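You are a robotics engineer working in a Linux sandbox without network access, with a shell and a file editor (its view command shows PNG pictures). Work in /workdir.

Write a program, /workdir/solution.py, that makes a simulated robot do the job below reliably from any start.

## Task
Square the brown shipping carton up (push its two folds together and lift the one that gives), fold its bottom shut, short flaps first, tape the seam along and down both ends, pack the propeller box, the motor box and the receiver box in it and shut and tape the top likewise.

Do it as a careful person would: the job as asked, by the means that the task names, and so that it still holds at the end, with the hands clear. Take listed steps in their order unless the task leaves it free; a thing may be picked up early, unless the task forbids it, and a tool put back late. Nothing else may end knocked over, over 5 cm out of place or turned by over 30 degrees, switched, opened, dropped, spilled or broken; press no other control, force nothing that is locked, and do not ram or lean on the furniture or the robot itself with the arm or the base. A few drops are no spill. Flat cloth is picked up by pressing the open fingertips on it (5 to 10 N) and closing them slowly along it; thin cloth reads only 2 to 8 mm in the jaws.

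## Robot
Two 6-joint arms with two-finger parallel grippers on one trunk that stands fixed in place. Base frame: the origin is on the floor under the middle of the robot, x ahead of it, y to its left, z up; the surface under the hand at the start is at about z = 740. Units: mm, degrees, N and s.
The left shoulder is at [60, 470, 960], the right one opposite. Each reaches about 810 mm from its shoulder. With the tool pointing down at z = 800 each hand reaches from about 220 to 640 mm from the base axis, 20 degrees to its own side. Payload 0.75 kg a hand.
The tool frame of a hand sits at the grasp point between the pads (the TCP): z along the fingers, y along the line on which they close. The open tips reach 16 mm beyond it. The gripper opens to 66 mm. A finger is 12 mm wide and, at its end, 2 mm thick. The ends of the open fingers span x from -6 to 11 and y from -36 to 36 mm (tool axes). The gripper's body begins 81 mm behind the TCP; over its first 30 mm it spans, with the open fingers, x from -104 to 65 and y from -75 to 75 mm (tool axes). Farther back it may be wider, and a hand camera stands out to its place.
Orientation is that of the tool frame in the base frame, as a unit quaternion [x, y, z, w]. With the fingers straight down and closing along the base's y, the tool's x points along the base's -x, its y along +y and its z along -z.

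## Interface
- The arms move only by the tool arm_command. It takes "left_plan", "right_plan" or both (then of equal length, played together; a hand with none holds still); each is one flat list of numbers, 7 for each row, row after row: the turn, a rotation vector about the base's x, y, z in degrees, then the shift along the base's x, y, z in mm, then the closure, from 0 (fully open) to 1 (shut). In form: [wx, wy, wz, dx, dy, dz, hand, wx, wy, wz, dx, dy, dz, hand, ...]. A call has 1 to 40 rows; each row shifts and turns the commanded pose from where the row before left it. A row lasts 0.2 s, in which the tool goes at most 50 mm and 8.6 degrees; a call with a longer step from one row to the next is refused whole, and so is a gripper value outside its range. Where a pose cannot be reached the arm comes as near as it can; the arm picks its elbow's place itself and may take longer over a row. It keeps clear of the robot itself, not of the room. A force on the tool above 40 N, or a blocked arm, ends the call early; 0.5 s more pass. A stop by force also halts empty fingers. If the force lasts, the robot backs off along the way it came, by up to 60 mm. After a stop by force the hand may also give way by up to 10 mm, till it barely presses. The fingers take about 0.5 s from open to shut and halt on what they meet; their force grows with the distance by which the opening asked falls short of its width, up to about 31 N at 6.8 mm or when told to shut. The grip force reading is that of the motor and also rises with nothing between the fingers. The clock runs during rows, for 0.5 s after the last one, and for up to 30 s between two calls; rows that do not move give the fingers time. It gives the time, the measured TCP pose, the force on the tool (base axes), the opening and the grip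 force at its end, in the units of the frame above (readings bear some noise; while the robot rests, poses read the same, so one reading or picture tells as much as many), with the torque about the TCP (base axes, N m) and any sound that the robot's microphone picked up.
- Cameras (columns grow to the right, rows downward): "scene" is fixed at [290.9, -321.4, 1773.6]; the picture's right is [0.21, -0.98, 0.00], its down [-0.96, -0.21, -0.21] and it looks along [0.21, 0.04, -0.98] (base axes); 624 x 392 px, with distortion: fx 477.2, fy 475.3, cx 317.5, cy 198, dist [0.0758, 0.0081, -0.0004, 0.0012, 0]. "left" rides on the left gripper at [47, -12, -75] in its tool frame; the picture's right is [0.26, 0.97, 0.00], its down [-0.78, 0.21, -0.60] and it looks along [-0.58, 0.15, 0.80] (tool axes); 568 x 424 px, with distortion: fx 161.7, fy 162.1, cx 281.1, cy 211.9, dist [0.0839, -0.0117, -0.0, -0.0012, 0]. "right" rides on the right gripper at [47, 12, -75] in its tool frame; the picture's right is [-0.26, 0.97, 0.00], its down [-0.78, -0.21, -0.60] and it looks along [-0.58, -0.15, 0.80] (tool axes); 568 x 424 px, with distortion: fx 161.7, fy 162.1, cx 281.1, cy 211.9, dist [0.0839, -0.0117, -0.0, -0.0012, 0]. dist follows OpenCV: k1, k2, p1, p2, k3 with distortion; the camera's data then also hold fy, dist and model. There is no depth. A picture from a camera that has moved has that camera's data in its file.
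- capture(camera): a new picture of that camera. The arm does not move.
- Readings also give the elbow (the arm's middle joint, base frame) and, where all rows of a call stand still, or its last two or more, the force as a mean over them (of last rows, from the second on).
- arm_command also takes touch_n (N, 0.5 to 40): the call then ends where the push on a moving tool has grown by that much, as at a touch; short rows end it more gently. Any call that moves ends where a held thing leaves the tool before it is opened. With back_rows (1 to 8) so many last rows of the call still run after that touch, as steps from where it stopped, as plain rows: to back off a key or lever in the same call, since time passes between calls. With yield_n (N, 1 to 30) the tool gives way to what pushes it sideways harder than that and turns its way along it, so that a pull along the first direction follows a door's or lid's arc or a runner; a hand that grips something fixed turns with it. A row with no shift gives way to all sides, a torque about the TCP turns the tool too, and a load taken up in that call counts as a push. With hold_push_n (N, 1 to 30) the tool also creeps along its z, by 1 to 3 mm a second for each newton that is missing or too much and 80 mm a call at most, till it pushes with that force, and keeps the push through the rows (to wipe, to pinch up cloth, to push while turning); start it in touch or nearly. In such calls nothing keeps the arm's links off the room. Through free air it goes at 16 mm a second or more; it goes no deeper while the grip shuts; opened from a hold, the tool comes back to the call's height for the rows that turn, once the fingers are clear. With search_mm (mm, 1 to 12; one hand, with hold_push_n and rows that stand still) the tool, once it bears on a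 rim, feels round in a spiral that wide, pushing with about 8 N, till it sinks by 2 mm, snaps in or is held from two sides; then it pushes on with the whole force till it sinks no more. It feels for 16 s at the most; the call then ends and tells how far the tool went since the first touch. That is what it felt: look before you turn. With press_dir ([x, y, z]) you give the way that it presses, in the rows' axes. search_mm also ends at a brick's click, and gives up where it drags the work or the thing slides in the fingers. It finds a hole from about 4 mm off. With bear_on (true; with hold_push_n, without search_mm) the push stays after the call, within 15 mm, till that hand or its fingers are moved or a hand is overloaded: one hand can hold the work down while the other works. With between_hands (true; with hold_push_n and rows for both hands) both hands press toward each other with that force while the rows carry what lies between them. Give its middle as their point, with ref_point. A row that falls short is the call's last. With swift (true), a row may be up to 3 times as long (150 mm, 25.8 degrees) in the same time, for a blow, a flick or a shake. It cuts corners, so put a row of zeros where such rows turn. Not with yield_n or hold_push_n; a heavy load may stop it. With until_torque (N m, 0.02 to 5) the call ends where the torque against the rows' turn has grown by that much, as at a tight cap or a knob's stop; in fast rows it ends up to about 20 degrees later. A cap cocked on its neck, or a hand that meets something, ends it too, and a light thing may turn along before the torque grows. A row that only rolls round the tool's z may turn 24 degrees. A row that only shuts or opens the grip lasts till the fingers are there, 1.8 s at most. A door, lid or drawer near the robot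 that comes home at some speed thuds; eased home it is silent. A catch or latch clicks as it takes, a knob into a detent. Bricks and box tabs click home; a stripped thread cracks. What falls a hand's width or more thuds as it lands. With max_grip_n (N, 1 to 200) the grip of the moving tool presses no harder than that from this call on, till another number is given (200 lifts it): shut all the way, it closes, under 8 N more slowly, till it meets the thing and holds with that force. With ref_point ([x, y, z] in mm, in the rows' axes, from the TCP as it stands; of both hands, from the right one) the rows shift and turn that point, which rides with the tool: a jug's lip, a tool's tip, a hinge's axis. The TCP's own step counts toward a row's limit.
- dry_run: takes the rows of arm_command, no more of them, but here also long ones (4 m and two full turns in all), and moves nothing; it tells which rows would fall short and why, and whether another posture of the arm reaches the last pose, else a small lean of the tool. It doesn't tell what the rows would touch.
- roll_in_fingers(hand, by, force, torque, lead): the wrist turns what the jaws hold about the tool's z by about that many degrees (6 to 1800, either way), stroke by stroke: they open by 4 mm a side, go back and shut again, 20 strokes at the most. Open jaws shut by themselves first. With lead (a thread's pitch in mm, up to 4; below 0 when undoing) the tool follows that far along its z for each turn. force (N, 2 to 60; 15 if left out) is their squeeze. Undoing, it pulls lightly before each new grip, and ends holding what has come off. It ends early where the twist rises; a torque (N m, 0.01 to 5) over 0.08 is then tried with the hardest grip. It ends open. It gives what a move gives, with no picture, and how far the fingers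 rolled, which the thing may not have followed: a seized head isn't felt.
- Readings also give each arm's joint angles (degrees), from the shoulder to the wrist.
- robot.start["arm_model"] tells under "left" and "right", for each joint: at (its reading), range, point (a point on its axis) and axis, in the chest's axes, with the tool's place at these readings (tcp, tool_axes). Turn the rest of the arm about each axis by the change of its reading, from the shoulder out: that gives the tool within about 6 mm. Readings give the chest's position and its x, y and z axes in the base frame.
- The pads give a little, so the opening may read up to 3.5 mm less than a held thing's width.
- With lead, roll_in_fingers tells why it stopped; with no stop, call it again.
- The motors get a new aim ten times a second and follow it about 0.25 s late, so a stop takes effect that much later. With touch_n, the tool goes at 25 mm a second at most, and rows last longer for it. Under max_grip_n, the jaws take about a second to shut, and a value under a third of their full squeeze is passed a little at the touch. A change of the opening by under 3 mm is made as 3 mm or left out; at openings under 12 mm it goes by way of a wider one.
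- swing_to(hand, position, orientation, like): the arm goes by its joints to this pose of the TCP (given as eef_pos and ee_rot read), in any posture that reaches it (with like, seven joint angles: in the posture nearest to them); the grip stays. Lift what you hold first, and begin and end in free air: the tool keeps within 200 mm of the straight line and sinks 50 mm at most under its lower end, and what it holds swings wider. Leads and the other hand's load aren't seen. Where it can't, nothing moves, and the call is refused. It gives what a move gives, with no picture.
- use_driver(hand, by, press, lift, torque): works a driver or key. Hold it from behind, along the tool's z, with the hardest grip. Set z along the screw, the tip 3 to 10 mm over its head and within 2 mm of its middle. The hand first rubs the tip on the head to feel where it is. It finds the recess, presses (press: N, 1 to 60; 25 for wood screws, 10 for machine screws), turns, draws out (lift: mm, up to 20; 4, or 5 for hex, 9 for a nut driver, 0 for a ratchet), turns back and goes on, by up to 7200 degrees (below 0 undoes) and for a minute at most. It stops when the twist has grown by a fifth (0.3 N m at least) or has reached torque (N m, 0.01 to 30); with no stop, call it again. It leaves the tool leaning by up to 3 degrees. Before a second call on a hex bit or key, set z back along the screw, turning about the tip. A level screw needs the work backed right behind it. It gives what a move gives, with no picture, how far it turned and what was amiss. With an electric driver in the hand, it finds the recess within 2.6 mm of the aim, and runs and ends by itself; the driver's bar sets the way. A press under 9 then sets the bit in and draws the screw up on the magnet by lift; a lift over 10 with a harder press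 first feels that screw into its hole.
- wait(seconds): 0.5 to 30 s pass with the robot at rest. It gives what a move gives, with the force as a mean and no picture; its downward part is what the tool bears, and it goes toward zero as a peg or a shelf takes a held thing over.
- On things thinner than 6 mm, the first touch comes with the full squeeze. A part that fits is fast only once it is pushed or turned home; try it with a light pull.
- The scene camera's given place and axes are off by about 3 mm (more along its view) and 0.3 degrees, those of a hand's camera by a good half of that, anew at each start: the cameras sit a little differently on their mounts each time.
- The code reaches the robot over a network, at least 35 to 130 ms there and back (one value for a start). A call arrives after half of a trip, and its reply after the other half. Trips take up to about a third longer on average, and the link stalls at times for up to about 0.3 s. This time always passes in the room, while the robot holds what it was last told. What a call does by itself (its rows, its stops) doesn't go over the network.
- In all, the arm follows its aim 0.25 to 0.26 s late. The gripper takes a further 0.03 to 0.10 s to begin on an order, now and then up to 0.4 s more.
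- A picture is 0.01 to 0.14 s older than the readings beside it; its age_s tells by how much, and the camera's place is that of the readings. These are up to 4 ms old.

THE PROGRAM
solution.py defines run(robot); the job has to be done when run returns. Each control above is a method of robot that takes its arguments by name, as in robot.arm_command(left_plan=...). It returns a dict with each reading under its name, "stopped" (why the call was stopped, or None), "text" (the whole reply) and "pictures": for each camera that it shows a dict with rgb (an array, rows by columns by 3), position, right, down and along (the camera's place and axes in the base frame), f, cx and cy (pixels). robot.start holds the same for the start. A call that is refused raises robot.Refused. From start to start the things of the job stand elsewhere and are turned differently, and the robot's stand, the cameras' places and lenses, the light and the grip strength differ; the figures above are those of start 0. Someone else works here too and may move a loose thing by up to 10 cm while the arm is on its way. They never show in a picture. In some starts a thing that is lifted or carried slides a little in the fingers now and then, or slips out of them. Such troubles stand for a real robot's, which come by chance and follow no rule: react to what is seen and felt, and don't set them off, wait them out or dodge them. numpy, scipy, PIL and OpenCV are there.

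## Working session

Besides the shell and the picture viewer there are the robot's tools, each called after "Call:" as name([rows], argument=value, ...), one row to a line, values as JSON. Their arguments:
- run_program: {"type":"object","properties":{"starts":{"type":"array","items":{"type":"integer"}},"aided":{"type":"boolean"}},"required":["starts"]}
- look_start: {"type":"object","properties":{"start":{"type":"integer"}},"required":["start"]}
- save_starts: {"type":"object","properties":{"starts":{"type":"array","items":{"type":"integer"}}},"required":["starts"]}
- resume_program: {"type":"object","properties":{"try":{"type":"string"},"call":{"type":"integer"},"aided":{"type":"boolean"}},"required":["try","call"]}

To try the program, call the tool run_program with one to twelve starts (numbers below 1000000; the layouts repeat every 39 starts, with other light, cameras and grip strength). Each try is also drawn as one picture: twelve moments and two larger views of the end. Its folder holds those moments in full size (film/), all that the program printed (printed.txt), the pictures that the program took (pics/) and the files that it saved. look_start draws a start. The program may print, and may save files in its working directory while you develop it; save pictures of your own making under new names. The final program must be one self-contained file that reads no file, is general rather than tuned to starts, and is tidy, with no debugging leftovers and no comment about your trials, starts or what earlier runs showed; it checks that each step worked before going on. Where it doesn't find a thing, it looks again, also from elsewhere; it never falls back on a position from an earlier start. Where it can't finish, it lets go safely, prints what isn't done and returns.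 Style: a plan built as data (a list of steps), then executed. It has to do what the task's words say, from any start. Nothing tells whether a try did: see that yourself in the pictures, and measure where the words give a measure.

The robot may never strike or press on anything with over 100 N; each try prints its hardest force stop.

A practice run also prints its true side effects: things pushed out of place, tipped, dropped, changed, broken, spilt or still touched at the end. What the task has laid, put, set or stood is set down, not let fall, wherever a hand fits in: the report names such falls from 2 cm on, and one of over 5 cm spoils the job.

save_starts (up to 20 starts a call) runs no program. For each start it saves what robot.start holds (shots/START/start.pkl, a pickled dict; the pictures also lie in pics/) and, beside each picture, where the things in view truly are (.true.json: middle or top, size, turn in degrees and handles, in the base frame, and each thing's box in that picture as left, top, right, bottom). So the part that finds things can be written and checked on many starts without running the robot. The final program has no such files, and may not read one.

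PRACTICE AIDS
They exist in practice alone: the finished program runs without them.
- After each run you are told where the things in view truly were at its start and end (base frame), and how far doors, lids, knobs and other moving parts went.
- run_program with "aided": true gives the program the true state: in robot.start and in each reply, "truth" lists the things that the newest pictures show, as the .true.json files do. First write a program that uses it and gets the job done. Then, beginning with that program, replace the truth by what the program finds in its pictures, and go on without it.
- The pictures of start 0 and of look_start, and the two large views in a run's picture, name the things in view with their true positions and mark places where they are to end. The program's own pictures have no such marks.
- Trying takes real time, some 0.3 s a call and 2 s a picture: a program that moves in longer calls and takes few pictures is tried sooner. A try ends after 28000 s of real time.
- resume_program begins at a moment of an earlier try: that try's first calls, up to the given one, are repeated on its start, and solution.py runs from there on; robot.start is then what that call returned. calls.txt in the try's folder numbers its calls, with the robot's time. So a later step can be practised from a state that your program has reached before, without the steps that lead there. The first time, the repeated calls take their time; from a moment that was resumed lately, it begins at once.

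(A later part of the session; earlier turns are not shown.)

```bash
cd /workdir; cat dev/eye.py
```

```text
from collections import namedtuple
from core import *

LONG, SHORT, FLAP, BOARD = 240.0, 170.0, 86.5, 3.5
HINGE_LONG, HINGE_SHORT = 50.5, 47.0

# ---------------------------------------------------------------- pictures


class View:
    """A picture with its camera. axes: columns right, down, along."""

    def __init__(self, picture):
        self.rgb = A(picture["rgb"], np.float32)
        self.place = A(picture["position"], float)
        self.axes = Rotation.from_matrix(np.column_stack([picture[k] for k in ("right", "down", "along")])).as_matrix()
        self.lens = A([[picture["f"], 0, picture["cx"]], [0, picture["fy"], picture["cy"]], [0, 0, 1]])
        self.dist = A(picture["dist"], float)
        cast = np.log(cv2.blur(self.rgb, (3, 3)) + 8)
        cast -= cast.mean(2, keepdims=True)
        plain = cast[(self.rgb.min(2) > 70) & (self.rgb.max(2) < 245) & (np.ptp(cast, axis=2) < 0.3)]
        if len(plain) > 500:
            self.rgb /= np.exp(np.median(plain, 0))

    def pixels(self, points, error=np.zeros(6)):
        """Where points show, the camera being off by error (shift, then turn)."""
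        local = (points - self.place - error[:3]) @ turn(error[3:]) @ self.axes
        x, y = local[:, :2].T / np.maximum(local[:, 2], 1e-3)
        k1, k2, p1, p2, _ = self.dist
        r2 = np.minimum(x * x + y * y, 5.0)
        k = 1 + k1 * r2 + k2 * r2 * r2
        bent = np.column_stack([x * k + 2 * p1 * x * y + p2 * (r2 + 2 * x * x), y * k + p1 * (r2 + 2 * y * y) + 2 * p2 * x * y])
        return bent * self.lens[[0, 1], [0, 1]] + self.lens[:2, 2]

    def within(self, pixels, margin=0):
        return ((pixels >= margin) & (pixels <= A(self.rgb.shape[1::-1]) - 1 - margin)).all(-1)

    def sample(self, pixels, image=None):
        flat = pixels.reshape(len(pixels), -1, 2).astype(np.float32)
        values = cv2.remap(self.rgb if image is None else image, flat, None, cv2.INTER_LINEAR, borderMode=cv2.BORDER_REPLICATE)
        return values.reshape(*pixels.shape[:-1], -1)

    def shift(self, error):
        self.place, self.axes = self.place + error[:3], turn(error[3:]) @ self.axes

    def plan(self, z):
        """The picture as a map of the plane at this height, on the points of MAP."""
        pixels = self.pixels(np.dstack([MAP, np.full(MAP.shape[:2], z)]).reshape(-1, 3)).reshape(MAP.shape)
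        return self.sample(pixels) * self.within(pixels)[..., None]


CELL = 4
MAP = np.dstack(np.meshgrid(np.arange(80, 840, CELL), np.arange(-860, 560, CELL), indexing="ij")).astype(float)


def best_rectangle(score, length, width, yaws):
    """Middle, yaw and worth of the rectangle that holds the most of a map's score and has the least round it."""
    reach = int(math.hypot(length, width) / 2 / CELL) + 4
    grid = CELL * np.dstack(np.mgrid[-reach:reach + 1, -reach:reach + 1])
    best = None, None, -1
    for yaw in yaws:
        beyond = (abs(grid @ turn(Z * yaw)[:2, :2]) - [length / 2, width / 2]).max(2)
        inside, border = beyond < 0, (beyond > 2) & (beyond < 14)
        worth = cv2.filter2D(score.astype(np.float32), -1, inside / inside.sum() - 0.5 * border / border.sum(),
                             borderType=cv2.BORDER_CONSTANT)
        if worth.max() > best[2]:
            best = MAP.reshape(-1, 2)[worth.argmax()], yaw, worth.max()
    return best


def warmth(rgb):
    return (rgb[..., 0] - rgb[..., 2]) / (rgb[..., 0] + rgb[..., 2] + 40)


def brown(rgb):
    """1 for card, 0 for what is grey."""
    return np.clip(warmth(rgb) / 0.2, 0, 1.2)


def dark(rgb):
    return np.clip((120 - rgb.mean(-1)) / 60, 0, 1)


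# A solid is an array of four rows: a corner and the three edges that leave it.

def entry(solids, origin, rays):
    """How far along each ray the first solid is met, in ray lengths."""
    inverses = np.linalg.inv(solids[:, 1:])
    start = np.einsum("si,sij->sj", origin - solids[:, 0], inverses)
    with np.errstate(divide="ignore", invalid="ignore"):
        pace = 1 / np.einsum("ri,sij->rsj", rays, inverses)
        low, high = -start * pace, (1 - start) * pace
    near, far = np.minimum(low, high).max(2), np.maximum(low, high).min(2)
    return np.where((near < far) & (far > 0), near, np.inf).min(1)


def rim(solids, spacing):
    """Samples along the long edges of solids: which solid, the weights of its rows, and the edge's row."""
    samples = []
    for s, solid in enumerate(solids):
        for row in (1, 2, 3):
            count = round(norm(solid[row]) / spacing)
            for corner in ((0, 0), (0, 1), (1, 0), (1, 1)):
                samples += [(s, row, 1, *np.insert(A(corner, float), row - 1, (i + 0.5) / count)) for i in range(count)]
    samples = A(samples)
    return samples[:, 0].astype(int), samples[:, 2:], samples[:, 1].astype(int)


def block(*spans):
    """The solid between the given ends on x, y and z."""
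    low, high = A(spans, float).T
    return np.vstack([low, np.diag(high - low)])


FURNITURE = A([block((-500, 172), (-900, 900), (0, 835)), block((-500, 1500), (-1500, 1500), (0, TABLE))])


def placed(solids, p, R):
    return solids @ R.T + p * A([[1], [0], [0], [0]])


def skin(solids, spacing=16):
    index, weights, _ = rim(solids, spacing)
    return np.einsum("ni,nij->nj", weights, solids[index])


def distance(points, solids):
    lengths = norm(solids[:, 1:], axis=2)
    local = np.einsum("psj,sij->psi", points[:, None] - solids[:, 0], solids[:, 1:] / lengths[..., None])
    return norm(np.maximum(np.maximum(-local, local - lengths), 0), axis=2).min()


def seek(view, error, points, along, outward, colour, window, darkest=0.3):
    """Look across an edge, at each of its points, for where the colour ends: which were found, their pixels and normals."""
    pixels = view.pixels(points, error)
    tangent = view.pixels(points + along, error) - pixels
    tangent /= norm(tangent, axis=1, keepdims=True)
    normal = tangent[:, ::-1] * [1, -1]
    normal *= np.sign(((view.pixels(points + outward, error) - pixels) * normal).sum(1, keepdims=True))
    offsets = np.arange(-window - 3, window + 3.5, 0.5)
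    across = pixels[:, None] + offsets[:, None] * normal[:, None]
    rgb = view.sample(across[:, :, None] + A([-3, -1, 1, 3])[:, None] * tangent[:, None, None]).mean(2)
    fit = colour(rgb)
    drop = (fit[:, 1:-11] + fit[:, 3:-9] - fit[:, 9:-3] - fit[:, 11:-1]) / 2
    best = (drop * (1 - 0.4 * (offsets[6:-6] / window) ** 2)).argmax(1)
    n = np.arange(len(points))
    near = rgb[n[:, None], best[:, None] + np.arange(13)]
    inner, outer = near[:, 1], near[:, 11]
    step = inner - outer
    share = ((near[:, 2:11] - outer[:, None]) * step[:, None]).sum(2) / ((step ** 2).sum(1)[:, None] + 1)
    offset = offsets[best + 6] + (np.clip(share, 0, 1).sum(1) - 4.5) / 2
    good = (drop[n, best] > 0.4) & (outer.mean(1) >= darkest * inner.mean(1))
    return good, (pixels + offset[:, None] * normal)[good], normal[good]


def outline(view, error, solids, samples, colour, window, hiding=None):
    """Find the solids' outline in a picture: the samples found, their pixels and normals, and how many were sought."""
    index, weights, row = samples
    points = np.einsum("ni,nij->nj", weights, solids[index])
    along = solids[index, row] / norm(solids[index, row], axis=1, keepdims=True)
    origin = view.place + error[:3]
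    rays = points - origin
    side = np.cross(rays, along)
    side *= 0.6 / np.maximum(norm(side, axis=1, keepdims=True), 1e-6)
    plus, minus = (np.isfinite(entry(solids, origin, rays + sign * side)) for sign in (1, -1))
    side[plus] *= -1
    pixels = view.pixels(points, error)
    ahead = rays @ view.axes[:, 2] > 0.4 * norm(rays, axis=1)
    keep = (plus != minus) & ahead & view.within(pixels, 4)
    keep &= ~np.isfinite(entry(solids, origin, rays + side * norm(rays, axis=1, keepdims=True) * 5 / view.lens[0, 0]))
    if hiding is not None:
        keep &= entry(hiding, origin, rays) > 1
    keep = np.flatnonzero(keep)
    if not len(keep):
        return keep, np.zeros((0, 2)), np.zeros((0, 2)), 0
    good, seen, normal = seek(view, error, points[keep], along[keep], side[keep], colour, window)
    return keep[good], seen, normal, len(keep)


Fit = namedtuple("Fit", "values share errors edges")


def match(shape, guess, spread, views, colour=brown, windows=(14, 10, 6, 4, 3, 2), spacing=9, hiding=None):
    """Fit shape(values) to its outline in views, each given as (view, how far its camera may be off in mm and degrees).

    Returns the values, the cameras' errors and the share of the outline that fits."""
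    count = len(guess)
    prior = np.r_[guess, np.zeros(6 * len(views))]
    sigma = np.r_[spread, np.repeat([doubt for _, *doubt in views], 3)] + 1e-6
    state, samples = prior.copy(), rim(shape(prior[:count]), spacing)
    for window in windows:
        errors, solids = state[count:].reshape(-1, 6), shape(state[:count])
        found = [outline(view, error, solids, samples, colour, window, hiding) for (view, *_), error in zip(views, errors)]

        def misses(x):
            solids = shape(x[:count])
            return np.concatenate([
                ((view.pixels(np.einsum("ni,nij->nj", samples[1][k], solids[samples[0][k]]), error) - seen) * normal).sum(1)
                for (view, *_), error, (k, seen, normal, _) in zip(views, x[count:].reshape(-1, 6), found)])

        miss = misses(state)
        loose = np.flatnonzero(sigma > 1e-3)
        slopes = np.column_stack([(misses(state + 0.05 * np.eye(len(state))[i]) - miss) / 0.05 for i in loose])
        step = np.zeros(len(loose))
        for scale in np.geomspace(window, max(window / 6, 0.6), 6):
            weight = 1 / (1 + ((miss + slopes @ step) / scale) ** 2) ** 2 / (2 * max(scale, 1)) ** 2
            normal_matrix = (slopes.T * weight) @ slopes + np.diag(sigma[loose] ** -2)
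            step = -np.linalg.solve(normal_matrix, slopes.T @ (weight * miss) + ((state - prior) / sigma ** 2)[loose])
        state[loose] += step
    miss = miss + slopes @ step
    match.doubt = np.zeros(len(state)); match.doubt[loose] = np.sqrt(np.diag(np.linalg.inv(normal_matrix))); match.found = found; match.miss = miss
    edges = [(np.einsum("ni,nij->nj", samples[1][k], solids[samples[0][k]]), seen, normal) for k, seen, normal, _ in found]
    return Fit(state[:count], (abs(miss) < 1.2).sum() / max(40, sum(f[3] for f in found)), state[count:].reshape(-1, 6), edges)


# ---------------------------------------------------------------- the carton

def carton_axes(yaw, rise=0):
    """Columns: along the front wall, bottom to top, front to back. rise lifts the bottom end."""
    u = heading(yaw)
    return turn(-rise * u) @ np.column_stack([u, np.cross(Z, u), Z])


def carton(origin, axes, angle, bottom=(0, 0, 0, 0), top=(0, 0, 0, 0)):
    """The twelve boards. origin is the middle of the front wall's outer face; flaps: front, right, back, left, folded inward."""
    k, s = cs(angle)
    corners = A([[-120, 0, 0], [120, 0, 0], [120 + SHORT * k, 0, SHORT * s], [-120 + SHORT * k, 0, SHORT * s]]) + BOARD * Z
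    boards = []
    for i, (start, end) in enumerate(zip(corners, np.roll(corners, -1, 0))):
        along, half = unit(end - start), (HINGE_LONG, HINGE_SHORT)[i % 2]
        inward = np.cross(along, Y)
        boards.append([start - half * Y, end - start, 2 * half * Y, -BOARD * inward])
        for sign, fold in ((-1, bottom[i]), (1, top[i])):
            k, s = cs(fold)
            boards.append([start + 3 * along + sign * half * Y, end - start - 6 * along,
                           FLAP * (sign * k * Y + s * inward), BOARD * (sign * s * Y - k * inward)])
    boards = A(boards) @ axes.T
    boards[:, 0] += origin
    return boards


def blank(values):
    x, y, yaw = values
    return carton(A([x, y, TABLE]), carton_axes(yaw), 2)


def standing(values, shut_below=False):
    """The carton on end: its middle, yaw and wall angle, then the folds of the four flaps that point up."""
    x, y, yaw, angle, *flaps = values
    axes = carton_axes(yaw, 90)
    k, s = cs(angle)
    middle = A([x, y, TABLE + HINGE_LONG + (0 if shut_below else FLAP)])
    origin = middle - axes @ [SHORT / 2 * k, 0, SHORT / 2 * s + BOARD / 2]
    return carton(origin, axes, angle, flaps, [90 * shut_below] * 4)


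# ---------------------------------------------------------------- the cameras

# Edges of the open fingers as the right hand's camera sees them (tool axes): from, to, outward.
FINGER_EDGES = A([
    [[9.1, -36.8, 12.7], [13.8, -47.2, -10.7], X], [[-2.8, -33.4, 8.8], [-7.8, -33.3, -14.8], -X],
    [[9.9, 37.1, 9.9], [14.0, 46.8, -11.4], X], [[-2.0, 32.5, 5.2], [-4.6, 32.5, -23.1], -X],
    [[5.1, -33.2, 15.7], [2.2, -33.2, 15.7], Z], [[6.4, 32.5, 15.7], [2.8, 32.5, 15.7], Z]])


def gaps(view, error, points, seen, normal):
    return ((view.pixels(points, error) - seen) * normal).sum(1)


def mount_error(hand, shots):
    """How far a hand's camera sits from its given place (tool axes), by where the fingers show."""
    start, end, outward = np.tile(FINGER_EDGES * [1, -1 if hand == "left" else 1, 1], (7, 1, 1)).swapaxes(0, 1)
    points = start + np.repeat(np.linspace(0, 1, 7), len(FINGER_EDGES))[:, None] * (end - start)
    shift = np.zeros(3)
    for window in (10, 5, 3):
        found = []
        for view, q in shots:
            p, R = forward(hand, q)
            good, *edge = seek(view, np.r_[R @ shift, 0, 0, 0], p + points @ R.T, (end - start) @ R.T / 20, outward @ R.T, dark, window)
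            found.append((view, R, p + points[good] @ R.T, *edge))
        shift = least_squares(
            lambda x: np.concatenate([gaps(view, np.r_[R @ x, 0, 0, 0], *edge) for view, R, *edge in found] + [x / 2]),
            shift, loss="soft_l1", f_scale=0.5).x
    return shift


def joint_errors(scene, shots, flat):
    """The errors of both arms' joint readings and of the scene camera that make all views of the flat carton agree."""
    middle = A([*flat[:2], TABLE])
    found = [(None, scene, None, match(blank, flat, [0, 0, 0], [(scene, 1, 0.1)], windows=(3, 2)).edges[0])]
    for hand in HANDS:
        for view, q in shots[hand]:
            fit = match(blank, flat, [0, 0, 0], [(view, 15, 4)], windows=(30, 22, 14, 8, 5, 3, 2))
            print('   view', hand, q.round(), fit.errors[0], round(fit.share, 2), len(fit.edges[0][0]))
            if fit.share > 0.4:
                found.append((hand, view, q, fit.edges[0]))
    if min(sum(entry[0] == hand for entry in found) for hand in HANDS) < 3:
        raise Trouble("the hands' cameras do not make out the flat carton")
    spread = A([1.2, 0.6, 0.6, 2.5, 2.5, 2.5] * 2 + [3, 3, 4, 0.3, 0.3, 0.3] + [20, 20, 2])

    def misses(x):
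        parts = [x / spread]
        for hand, view, q, (points, *edge) in found:
            error = x[12:18]
            if hand:
                (p0, R0), (p, R) = forward(hand, q), forward(hand, q + x[6 * HANDS.index(hand):][:6])
                error = np.r_[p + R @ R0.T @ (view.place - p0) - view.place, rotvec(R @ R0.T)]
            moved = middle + (points - middle) @ turn(Z * x[20]).T + [x[18], x[19], 0]
            miss = gaps(view, error, moved, *edge)
            parts.append(np.arcsinh(2 * miss) / (8 if hand else 4))
        return np.concatenate(parts)

    result = least_squares(misses, np.zeros(len(spread)), max_nfev=40)
    print('   bundle', result.x, np.median(abs(np.sinh(result.fun[21:] * 8) / 2)), result.nfev)
    return {"left": result.x[:6], "right": result.x[6:12], "scene": result.x[12:18]}


class Eyes:
    def __init__(self, robot, body):
        self.robot, self.body, self.scene_error, self.mounts = robot, body, np.zeros(6), {}
        for hand in HANDS:
            view, arm = View(robot.start["pictures"][hand]), body[hand]
            self.mounts[hand] = arm.R.T @ (view.place - arm.p), arm.R.T @ view.axes

    def look(self, camera="scene"):
        view = View(self.robot.capture(camera=camera)["pictures"][camera])
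        if camera == "scene":
            view.shift(self.scene_error)
        else:
            arm, (place, axes) = self.body[camera], self.mounts[camera]
            view.place, view.axes = arm.p + arm.R @ place, arm.R @ axes
        return view

    def calibrate(self, scene, shots, flat):
        for hand in HANDS:
            shift = mount_error(hand, shots[hand]); print('   mount', hand, shift)
            self.mounts[hand] = self.mounts[hand][0] + shift, self.mounts[hand][1]
            for view, q in shots[hand]:
                view.place = view.place + forward(hand, q)[1] @ shift
        errors = joint_errors(scene, shots, flat)
        self.scene_error = self.scene_error + errors["scene"]
        for hand in HANDS:
            self.body[hand].correct(errors[hand])


def table_grey(plan, middle, radius):
    """How bright the bare table is round a place on a map."""
    cells = plan[(norm(MAP - middle, axis=2) < radius) & (np.ptp(plan, axis=2) < 20) & (plan.min(2) > 60)]
    return np.percentile(cells, 60) if len(cells) else 255


def find_blank(view):
    """x, y and yaw of the flat carton's front wall, or None."""
    plan = view.plan(TABLE + 10)
    tone, hidden = warmth(plan), plan.mean(2) < 0.7 * table_grey(plan, (450, 0), 300)
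    card = (tone > 0.1) & (tone < 0.42)
    middle, yaw, worth = best_rectangle(np.maximum(card, 0.4 * hidden), LONG + SHORT, 274, range(-138, -41, 3))
    fit = match(blank, [*(middle - SHORT / 2 * heading(yaw)[:2]), yaw], [15, 15, 4], [(view, 0, 0)], windows=(10, 6, 4, 3, 2),
                hiding=FURNITURE[:1])
    find_blank.info = worth, fit.share
    return fit.values if worth > 0.5 and fit.share > 0.35 else None


def table_edges(view):
    """The x of the table's near edge and the y of its left one, as far as a picture shows them."""
    light = view.plan(TABLE).mean(2)
    light = np.ma.masked_array(np.log(light + 10), light == 0)
    xs, ys = MAP[:, 0, 0], MAP[0, :, 1]

    def steps(rises):
        return (np.ma.median(rises, 1).filled(0) > 0.07) & (rises.count(1) > 35)

    near = steps((light[2:] - light[:-2])[:, (ys > -600) & (ys < 300)])
    left = steps((light[:, :-2] - light[:, 2:])[(xs > 300) & (xs < 740)].T)
    return xs[1:-1][near & (xs[1:-1] < 340)].max(initial=190), ys[1:-1][left & (ys[1:-1] > 270)].min(initial=400)


def find_leaflet(view):
    """The middle and the yaw of the leaflet's foot, or None."""
    plan = view.plan(TABLE)
    neutral, light = np.ptp(plan, axis=2) < 0.17 * plan.mean(2), plan[..., 0]
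    ahead = np.max([np.roll(light, cells, 0) for cells in (2, 3, 4)], 0)
    step = neutral & np.roll(neutral, 3, 0) & (light > 1.07 * ahead) & (ahead > 0.7 * table_grey(plan, (450, 0), 300))
    middle, yaw, worth = best_rectangle(step & (MAP[..., 0] > 450), 420, 9, range(-115, -64, 2))
    find_leaflet.info = worth
    return A([middle[0] - 2.5 * CELL, middle[1], yaw]) if worth > 0.12 else None


def leaflet(foot):
    return placed(A([[[-215, 0, 0], [430, 0, 0], [0, 193, 265], [0, 53, -38.6]]]), at(foot, TABLE), turn(Z * foot[2]))


# ---------------------------------------------------------------- the boxes

Kind = namedtuple("Kind", "size hue faintest")
BOXES = {"propeller box": Kind((140, 45, 35), (10, -1, -9), 0.45), "motor box": Kind((90, 48, 40), (-3, -1, 4), 0.08),
         "receiver box": Kind((100, 55, 30), (-4, 5, -1), 0.08)}


def tint(rgb, hue):
    """How strongly colours show a hue."""
    grey, hue = rgb.mean(-1, keepdims=True), unit(hue)
    chroma = (rgb - grey) / (grey + 25)
    return chroma @ hue - norm(np.cross(chroma, hue), axis=-1)


def parcel(size):
    """A box in its own axes, from the middle of its underside."""
    return A([block(*((-0.5, 0.5), (-0.5, 0.5), (0, 1)) * A(size)[:, None])])


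def lying(size, place):
    return placed(parcel(size), at(place, TABLE), turn(Z * place[2]))


def paint(kind, grey):
    """What counts as a box's surface: its hue, or print and glare that are brighter than the table's grey."""
    return lambda rgb: np.clip(np.maximum(tint(rgb, kind.hue) / 0.2, (rgb.min(-1) / grey - 1.12) / 0.2), 0, 1)


def find_box(kind, view):
    """x, y and yaw of a box, and how much of its outline fits."""
    length, width, height = kind.size
    plan = view.plan(TABLE + height)
    score = cv2.morphologyEx(np.clip((tint(plan, kind.hue) - kind.faintest) / 0.15, 0, 1), cv2.MORPH_CLOSE, np.ones((4, 4)))
    middle, yaw, worth = best_rectangle(score, length, width, range(0, 180, 8))
    if worth < 0.3:
        return None, 0
    scale = view.lens[0, 0] / norm(view.place - at(middle, TABLE + height))
    fit = match(lambda place: lying(kind.size, place), [*middle, yaw], [15, 15, 10], [(view, 0, 0)],
                paint(kind, table_grey(plan, middle, 130)), [max(2, round(scale * mm)) for mm in (24, 18, 12, 8, 5, 3)], spacing=5)
    find_box.info = worth, fit.share
    return fit.values, fit.share


# ---------------------------------------------------------------- the tape gun

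ROLL, ROLLER = A([37.5, 7.5, 0]), A([141.5, -50.5, 0])
RIM, HUB, FACE, GUN_HEIGHT = 55.0, 37.0, 24.0, TABLE + 29


def orange(rgb):
    r, g, b = np.moveaxis(rgb, -1, 0)
    return np.clip(np.minimum(g - b, 1.5 * (r - g)) / (r + 20) / 0.22, 0, 1)


def red(rgb):
    r, g, b = np.moveaxis(rgb, -1, 0)
    return np.clip((r - g - abs(g - b)) / (r + 20) / 0.35, 0, 1)


def gun_edges(eye):
    """Edges of the tape gun seen from a place, in its own axes: (points, along, outward, colour) for each kind."""
    radial = A([heading(a) for a in range(0, 360, 6)])
    round_, toward = np.cross(Z, radial), (eye - ROLL) * [1, 1, 0]
    far = radial @ toward < RIM
    edges = [(ROLL + FACE * Z + HUB * radial, round_, -radial, orange),
             ((ROLL + FACE * Z + RIM * radial)[far], round_[far], radial[far], orange)]
    for side in (1, -1):
        if norm(toward) > RIM + 10:
            out = heading(bearing(toward) + side * math.degrees(math.acos(RIM / norm(toward))))
            edges.append((ROLL + RIM * out + np.outer(np.arange(-18, 20, 4), Z), Z, out, orange))
        corner = A([0, -17.3 + side * 10, 15.5]) if side * (eye[1] + 17) < 12 else A([0, -17 + side * 11.5, -14])
        edges.append((corner + np.outer(np.r_[-48:-28:3, -145:-50:12], X), X, side * Y, red))
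    edges.append((A([-25.5, -17, 16]) + np.outer([-6, -3, 0, 3, 6], Y), Y, X, red))
    return edges


def match_gun(view, pose, values, spread, windows):
    """Fit pose(values), the gun's place and axes, to a picture. Returns the values and how much of the hub's rim fits."""
    for window in windows:
        p, R = pose(values)
        found = []
        for points, along, outward, colour in gun_edges(R.T @ (view.place - p)):
            world = p + points @ R.T
            keep = view.within(view.pixels(world), 3) & ((world - view.place) @ view.axes[:, 2] > 20)
            along, outward = (np.broadcast_to(v, points.shape)[keep] @ R.T / 2 for v in (along, outward))
            good, *edge = seek(view, np.zeros(6), world[keep], along, outward, colour, window, 0) if keep.any() else (keep[:0], *np.zeros((2, 0, 2)))
            found.append((points[keep][good], *edge))
        points, seen, normal = map(np.concatenate, zip(*found))

        def misses(x):
            p, R = pose(x)
            return gaps(view, np.zeros(6), p + points @ R.T, seen, normal)

        scale = max(window / 4, 0.7)
        values = least_squares(lambda x: np.r_[np.arcsinh(misses(x) / scale), x / spread], values, max_nfev=12).x
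    match_gun.dbg = points, seen, misses(values), [len(f[0]) for f in found]
    return values, (abs(misses(values)[:len(found[0][0])]) < 1.2).sum() / 60


def find_gun(view):
    """x, y and yaw of the tape gun as it lies on the table, and how well it fits."""
    plan = view.plan(GUN_HEIGHT + FACE)
    hub, _, worth = best_rectangle(cv2.erode(red(plan), np.ones((3, 3))), 50, 50, [0])
    handle = red(view.plan(GUN_HEIGHT + 10)).astype(np.float32)

    def cover(yaw):
        points = hub + ((np.outer(np.arange(-145, -30, 8), X) - 17 * Y - ROLL) @ turn(Z * yaw).T)[:, :2]
        return view.sample((points - MAP[0, 0])[:, ::-1] / CELL, handle).mean()

    yaws = np.arange(-90, 91, 2)
    covers = A([cover(yaw) for yaw in yaws])
    yaw = np.median(yaws[covers >= 0.9 * covers.max()])
    guess = A([*(hub - (turn(Z * yaw) @ ROLL)[:2]), yaw])
    find_gun.info = worth, covers.max(), guess
    if worth < 0.3 or covers.max() < 0.3:
        return guess, 0
    change, share = match_gun(view, lambda x: (at(guess + x, GUN_HEIGHT), turn(Z * (guess + x)[2])), np.zeros(3), A([10, 10, 6]), (10, 6, 3, 2))
    return guess + change, share
```

```bash
cd /workdir; sed -n 1,360p dev/job.py
```

```text
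import sys; sys.path.insert(0,'/workdir/dev')
from eye import *
from itertools import chain, product

SIDE = {"left": 1, "right": -1}
AWAY = {hand: (A([240, 440 * SIDE[hand], 1050.0]), leaning(X, 10, Y)) for hand in HANDS}


def lookout(x, y):
    """A pose from which a hand's camera looks down on the table."""
    return A([x, y, 1000.0]), leaning(X, -20, Y), 0


def survey_poses(hand, middle, gaze, count=5):
    """Poses on the hand's own side that show it the flat carton, with the wrist set as differently as may be."""
    rng, options = np.random.default_rng(0), []
    while len(options) < 40:
        p = rng.uniform([250, 140, 900], [390, 240, 990]) * [1, SIDE[hand], 1] + max(middle[1], -230) * Y
        toward = turn(Z * rng.uniform(-60, 60)) @ level(middle - SHOULDER[hand])
        R = leaning(toward, rng.uniform(0, 55), turn(Z * rng.uniform(-100, 100)) @ np.cross(Z, toward))
        if R @ gaze @ unit(middle - p) > 0.87 and ease(hand, p, R) > 12:
            options.append((inverse(hand, p, R), p, R))
    chosen = options[:1]
    while len(chosen) < count:
        chosen.append(max(options, key=lambda o: min(norm((o[0] - c[0]) * [2, 2, 2, 1, 2, 0.7]) for c in chosen)))
    return [pose[1:] for pose in sorted(chosen, key=lambda c: c[0][5])]


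def pressing(spot, yaw, lean, width=SPAN):
    """Pose in which both fingertips stand on a spot, leaning toward a bearing."""
    R = leaning(heading(yaw), lean, heading(yaw + 90))
    return at(spot - TIP * R[:, 2], spot[2] + lowest(R, width)), R, 1 - width / SPAN


def reaching(hand, spot, width=SPAN, yaw=None):
    """The pose for pressing on a spot that leans away from the shoulder no more than the reach asks."""
    yaw = bearing(spot - SHOULDER[hand]) if yaw is None else yaw
    return max((pressing(spot, yaw, lean, width) for lean in range(0, 65, 5)), key=lambda pose: min(ease(hand, *pose[:2]), 12))


def flap_grip(hinge, axes, outward, bend, fan, reach):
    """Pose for pinching a long bottom flap; outward is +1 for the back one and -1 for the front one."""
    u, n, h = axes.T
    k, s = cs(bend)
    along, normal = -k * n + outward * s * h, s * n + outward * k * h
    k, s = cs(fan)
    return hinge + reach * along, tool(-k * along - outward * s * u, -normal)


HAND_BODY = A([block((-28, 28), (-69, 69), (-81, -60)), block((-35, 35), (-78, 78), (-105, -81)),
               block((-104, -30), (-22, 22), (-145, -100)), block((35, 65), (-27, 27), (-100, -65)),
               block((-32, 32), (-35, 35), (-215, -105))])
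FINGERS = A([block((-8, 12), (-42, 42), (-20, 16)), block((-22, 22), (-60, 60), (-60, -20))])
HAND_SKIN = skin(HAND_BODY)


def room(hand, p, R, solids):
    """How well a pose keeps clear of the arm's limits and the hand's body of the solids; below 0 it won't do."""
    worth = ease(hand, p, R)
    if worth < 0:
        return worth
    return min(worth, distance(p + HAND_SKIN @ R.T, np.concatenate([solids, FURNITURE])) - 6)


def limb(hand, q, load):
    """The solids of a forearm and its hand with what it holds."""
    p, R = forward(hand, q)
    forearm = A([block((-30, 30), (-30, 30), (-FOREARM, 0))])
    return np.concatenate([placed(np.concatenate([HAND_BODY, FINGERS, *load]), p, R),
                           placed(forearm, p - HAND * R[:, 2], turn(Z * q[0]) @ turn(Y * (q[1] + q[2])))])


def route(hand, start, end, load, solids):
    """Joint angles to pass through so that the arm gets from start to end clear of the solids."""
    index, weights, _ = rim(limb(hand, start, load), 30)

    def gap(q):
        return distance(np.einsum("ni,nij->nj", weights, limb(hand, q, load)[index]), solids)

    def clear(a, b, need=30):
        count = int(abs((b - a) * [1, 1, 1, 0.6, 0.6, 0.3]).max() / 2.5) + 2
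        for q in rng.permutation(np.linspace(a, b, count)):
            if gap(q) < min(need, *(0.8 * g + norm((q - e)[:5]) / 3 for e, g in ends)):
                return False
        return True

    rng, ends = np.random.default_rng(0), [(q, gap(q)) for q in (start, end)]
    if clear(start, end):
        return [end]
    for need, spread in product((30, 12), np.linspace(0.3, 2.5, 300)):
        vias = np.linspace(start, end, 4)[1:3] + spread * (rng.normal(size=(2, 6)) * 7 + rng.normal(size=6) * 10 - [0, 12, 0, 0, 0, 0])
        way = [start, *vias, end]
        if all(q[4] > 15 and ease(hand, *forward(hand, q)) > 0 for q in vias) and all(clear(a, b, need) for a, b in zip(way, way[1:])):
            return way[1:]
    raise Trouble(f"the {hand} hand finds no free way")


def against(spot, normal, z, sense=1):
    """Pose in which both open fingertips touch a face on either side of a spot."""
    R = tool(z, sense * np.cross(normal, z))
    return spot - R @ [3.5, 0, TIP] + 6.5 * abs(R[:, 0] @ normal) * normal, R


def slant(yaw, lean):
    k, s = cs(lean)
    return s * heading(yaw) - k * Z


GUN_GRIP = A([-53, -18, -6.0])
GUN_TOOL = tool(slant(0, 50), -Y)


GUN = A([block((-154, -24), (-29, -5), (-18, 18)), block((-18, 93), (-48, 63), (-29, 25)), block((93, 154), (-63, -15), (-29, 25))])


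def gun_way(place, spin):
    """Over the gun, at its handle, and up with it; the hand is turned by spin about the handle."""
    p, axes = at(place, GUN_HEIGHT - 7) + turn(Z * place[2]) @ [GUN_GRIP[0] + 1, -17, 0], turn(Z * (place[2] + spin))
    return [(p + axes @ [ahead, 0, up], axes @ tool(slant(0, lean), -Y)) for ahead, up, lean in (
        (-20, 90, 35), (0, 0, 35), (5, 50, 35), (20, 100, 42), (60, 200, 54))]


def easy_gun_way(place):
    """The way to the gun with the least spin that keeps the forearm's roll within its range."""
    for spin in range(0, 27, 3):
        way = gun_way(place, spin)
        if all(ease("right", *pose) > 5 and inverse("right", *pose)[3] > 0 for pose in way):
            return way
    raise Trouble("the tape gun lies where the right hand cannot take it")


def gun_pose(roller, travel, pitch, grip=GUN_GRIP, hand=GUN_TOOL):
    k, s = cs(pitch)
    axes = np.column_stack([-k * travel - s * Z, k * Z - s * travel, np.cross(Z, travel)])
    return roller + axes @ (grip - ROLLER), axes @ hand


# The roller's way over the carton: along the seam, above the top, the gun's pitch, the push along and the push up.
START_WALL = [(-135, -60, 88, 6, 0), (-135, -40, 86, 6, 0), (-135, -22, 82, 6, 0), (-135, -8, 76, 5, 0), (-133, 6, 68, 2.5, 0),
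              (-116, 14, 61, 1.5, 0), (-106, 9, 60, 2, -5), (-94, 9, 60, 3, -10), (-90, 9, 60, 0, -3)]
SEAM = [(-80, 9, 52, 3, -10), (-50, 9, 42, 3, -10), (-15, 9, 38, 3, -10), (20, 9, 36, 3, -10), (55, 9, 35, 3, -10),
        (88, 9, 34, 3, -10), (112, 9, 33, 3, -9)]
END_WALL = [(130, 6, 32, 2, -4), (140, -4, 30, 0, -2), (135, -14, 30, -5, -2), (135, -34, 30, -7, -2), (135, -58, 30, -7, -2)]
CUT = [(135, -58, 44, -7, 0), (138, -58, 56, -7, 0), (143, -58, 68, -6, 0)]


def wall_grips(place, height, roll, push=0, gap=0):
    """Both hands' open fingertips on the long walls, rolled about the line between them."""
    across, grips = heading(place[2] + 90), {}
    for hand, side in SIDE.items():
        inward = side * across
        R = turn(roll * across) @ tool(inward, np.cross(inward, Z)) @ turn(-9 * cs(roll)[0] * Y)
        grips[hand] = at(place, height) - (SHORT / 2 + BOARD + gap) * inward - R @ [3.5, 0, TIP], R, 0, push * inward
    return grips


def box_grip(foot, yaw, size, lean, tilt=0):
    """Pose for holding a box whose underside's middle is at foot; the camera is on the side away from yaw."""
    axes = turn(Z * yaw) @ turn(X * tilt)
    return foot + axes @ [min(lean, 20), 0, size[2] - 8], axes @ tool(slant(0, lean), Y)


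def apart(a, b, period=360):
    """How far two places differ, a degree counting as 2 mm."""
    return math.hypot(*(a[:2] - b[:2]), 2 * wrap(a[2] - b[2], period))


def together(stages):
    return {hand: [stage[hand] for stage in stages] for hand in HANDS}


# Where both hands reach the carton for each kind of work, and how that place moves with each mm the table stands farther off.
STATIONS = {"flat": ((431, 35, -88), (1, 0)), "short flaps": ((352, 30, -131), (0.5, 0.6)), "seam": ((370, -100, 160), (0.8, 0)),
            "turning": ((400, -30, 180), (0.3, 0)), "packing": ((380, 0, 180), (0.6, 0))}


class Job:
    BACK_AT, FRONT_AT, BACK_FAN, FRONT_FAN, REACH = 175, 88, 4, 28, 78

    def __init__(self, robot):
        self.robot, self.body = robot, Body(robot)
        self.eyes = Eyes(robot, self.body)
        self.flat = self.carton = self.gun = self.leaflet = None
        self.boxes, self.loads, self.upright, self.ahead = {}, {hand: [] for hand in HANDS}, False, 0

    def station(self, name):
        place, drift = STATIONS[name]
        place = place + self.ahead * A([*drift, 0])
        if self.carton is not None:
            place[2] = self.carton[2] + wrap(place[2] - self.carton[2])
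        return place

    def obstacles(self, but=None):
        parts = [FURNITURE, blank(self.flat) if self.carton is None else standing(self.carton, self.upright)]
        parts += [lying(BOXES[name].size, place) for name, place in self.boxes.items() if name != but]
        if self.leaflet is not None:
            parts.append(leaflet(self.leaflet))
        if self.gun is not None and not self.loads["right"]:
            parts.append(placed(GUN, at(self.gun, GUN_HEIGHT), turn(Z * self.gun[2])))
        return np.concatenate(parts)

    def travel(self, within=9, **goals):
        """Take the hands to far poses, one after the other, round whatever is in the way."""
        body = self.body
        for hand, (p, R, *rest) in goals.items():
            other = HANDS[hand == "left"]
            solids = np.concatenate([self.obstacles(), limb(other, body[other].q, self.loads[other])])
            way = route(hand, body[hand].aim, body[hand].solve(p, R, None), self.loads[hand], solids); print('   route', hand, len(way))
            body.go(**{hand: [(*forward(hand, q), *rest[:1]) for q in way]}, by_joints=True, within=within)

    def views(self, hand, *places):
        """Pictures to search in, each taken only if the ones before didn't do: from where the hand is, then from elsewhere."""
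        yield self.eyes.look(hand)
        for place in (None, *places):
            self.travel(**{hand: AWAY[hand] if place is None else lookout(*place)}, within=99)
            yield self.eyes.look("scene" if place is None else hand)

    def see_blank(self):
        self.flat = find_blank(self.eyes.look())
        print('   blank', self.flat, self.robot.truth.get('c', {}).get('centre'), self.robot.truth.get('c', {}).get('yaw'))  #D
        if self.flat is None:
            raise Trouble("the flat carton is not in sight")
        return self.flat

    def see_box(self, name, views=None):
        for view in views or self.views("left", (290, 190), (330, 20), (420, 200), (300, 330)):
            place, share = find_box(BOXES[name], view)
            print('   box', name, place, round(share, 2), [self.robot.truth.get(name, {}).get(k) for k in ('centre', 'yaw')])  #D
            if share > 0.5:
                self.boxes[name] = place
                return place
        raise Trouble(f"the {name} is not in sight")

    def see_gun(self, views=None):
        for view in views or self.views("right", (290, -570), (330, -400), (330, -700)):
            place, share = find_gun(view)
            print('   gun', place, round(share, 2), [self.robot.truth.get('red tape gun', {}).get(k) for k in ('centre', 'yaw')])  #D
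            if share > 0.4:
                self.gun = place
                return place
        raise Trouble("the tape gun is not in sight")

    def calibrate(self):
        body, eyes = self.body, self.eyes
        body.go(**AWAY, by_joints=True, within=99)
        flat, scene = self.see_blank(), eyes.look()
        middle = at(flat, TABLE) + SHORT / 2 * heading(flat[2])
        shots = {hand: [] for hand in HANDS}
        for left, right in zip(*(survey_poses(hand, middle, eyes.mounts[hand][1][:, 2]) for hand in HANDS)):
            body.go(left=left, right=right, by_joints=True, within=99)
            for hand in HANDS:
                shots[hand].append((eyes.look(hand), body[hand].q))
        eyes.calibrate(scene, shots, flat)

    def survey(self):
        body, eyes = self.body, self.eyes
        body.go(left=lookout(290, 190), right=lookout(290, -570), by_joints=True, within=99)
        left, right = eyes.look("left"), eyes.look("right")
        body.go(**AWAY, by_joints=True, within=99)
        scene = eyes.look()
        near, side = np.transpose([table_edges(view) for view in (scene, left, right)])
        self.edges, self.leaflet = (np.median(near), min(side[:2])), find_leaflet(scene)
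        self.ahead = np.clip(self.edges[0] - 260, 0, 40)
        print('   edges', near, side, 'leaflet', self.leaflet)  #D
        self.see_blank()
        self.see_gun(chain([right, scene], self.views("right", (330, -400), (330, -700))))
        for name in BOXES:
            self.see_box(name, chain([scene, left], self.views("left", (330, 20), (420, 200), (300, 330))))

    # ------------------------------------------------------------ boxes

    def draw_near(self, name):
        """Drag a box that is too far off to be gripped, with the fingertips pressed on its top."""
        body, size, place = self.body, BOXES[name].size, self.boxes[name]
        spot = at(place, TABLE + size[2])
        p, R, grip = reaching("left", spot, 20)
        self.travel(left=(p + 60 * Z, R, 0), within=5)
        if apart(place, self.see_box(name), 180) > 20:
            return
        place, others = self.boxes[name], skin(self.obstacles(name)[2:])
        goals = [A([*(SHOULDER["left"] + radius * heading(yaw))[:2], place[2]]) for radius in (560, 520, 480) for yaw in range(-70, -15, 3)]
        goal = min(goals, key=lambda goal: apart(goal, place) + 20 * max(0, 15 - min(
            distance(others, lying(size, between)) for between in np.linspace(place, goal, 6)[1:])))
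        way = [reaching("left", at(between, spot[2]), 20, bearing(spot - SHOULDER["left"])) for between in np.linspace(place, goal, 5)]
        p, R, grip = way[0]
        body.go(left=(p + 10 * Z, R, grip), speed=15)
        body.move(left=[(p,), (p, None, None, -8 * Z)], speed=5)
        body.move(left=way[1:], speed=12)
        body.move(left=[body.shift("left", 0, None, NO_PUSH), body.shift("left", 60 * Z, 0)], speed=15)
        self.boxes[name] = goal
        self.see_box(name)

    def pick(self, name, leans):
        """Take a box up with the left hand. Returns how far the hand leans."""
        body, size = self.body, BOXES[name].size
        for _ in range(6):
            place, solids = self.boxes[name], self.obstacles(name)
            worth, flip, lean = max((min(room("left", *box_grip(at(place, TABLE), place[2] + flip, size, lean), solids), 16)
                                     - abs(lean - leans[0]) / 10, flip, lean) for flip in (0, 180) for lean in leans)
            if worth < 4:
                self.draw_near(name)
                continue
            p, R = box_grip(at(place, TABLE), place[2] + flip, size, lean)
            self.travel(left=(p + 70 * Z, R, 0), within=5)
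            seen = self.see_box(name)
            if apart(place, seen, 180) < 20 and norm(body["left"].p - p) < 90:
                break
        else:
            raise Trouble(f"the left hand finds no grip on the {name}")
        foot, yaw = at(seen, TABLE), place[2] + flip + wrap(seen[2] - place[2], 180)
        p, R = box_grip(foot, yaw, size, lean)
        body.go(left=(p + 30 * Z, R), speed=18, within=2)
        body.go(left=(p,), speed=10, within=99)
        if body["left"].p[2] > p[2] + 9:
            raise Trouble(f"the fingers came down on the {name}")
        body.move(left=(None, None, 1), hold=2)
        if body["left"].width < min(size) - 6:
            raise Trouble(f"the fingers missed the {name}")
        self.loads["left"] = [placed(parcel(size), R.T @ (foot - p), R.T @ turn(Z * yaw))]
        del self.boxes[name]
        body.move(left=(p + 70 * Z,), speed=18)
        return lean

    def park(self, name):
        """Set a box down at the table's left end, clear of the work."""
        body, size = self.body, BOXES[name].size
        lean = self.pick(name, (10, 0, 20, 30))
        (near, side), others = self.edges, skin(self.obstacles()[2:])
        row = min(side - 40, 290)
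        places = [A([x, y, 0]) for x in np.arange(max(near + 10, 235) + size[0] / 2, 640, 6) for y in np.arange(row, side - 39, 10)]
        for place in sorted(places, key=lambda place: place[0] + 4 * place[1]):
            poses = [box_grip(at(place, TABLE + 2), 0, size, way) for way in (lean, 20)]
            if distance(others, lying(np.add(size, (24, 50, 0)), place)) > 2 and min(ease("left", *pose) for pose in poses) > 6:
                break
        else:
            raise Trouble(f"there is no room for the {name}")
        p, R = poses[0]
        self.travel(left=(p + 65 * Z, R), within=5)
        body.go(left=(p + 12 * Z,), speed=16, within=4)
        body.move(left=(p - 2 * Z,), speed=5)
        body.move(left=(None, None, 0), hold=2)
        self.boxes[name], self.loads["left"] = place, []
        body.move(left=(p + 70 * Z,), speed=20)

    def clear_table(self):
        for name in sorted(self.boxes, key=lambda name: norm(at(self.boxes[name], 960) - SHOULDER["left"])):
            self.park(name)
        self.travel(left=AWAY["left"], within=99)

    def pack(self, name, side):
        """Set a box down across the carton, toward one end or in the middle."""
        body, size = self.body, BOXES[name].size
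        lean = self.pick(name, (20, 15, 10))
        x, y, yaw = self.carton[:3]
        way = [box_grip(A([x, y, TABLE + z]) + side * along * heading(yaw), yaw + 90, size, lean, -side * tilt) for along, z, tilt in (
            (10, 205, 0), (30, 110, 12), (52, 50, 22), (66, 9 + abs(side) * size[1] / 5.4, 22))]
        self.travel(left=way[0], within=4)
        body.go(left=way[1:3], speed=16)
        body.move(left=way[3], speed=6)
        body.move(left=(None, None, 0), hold=2)
```

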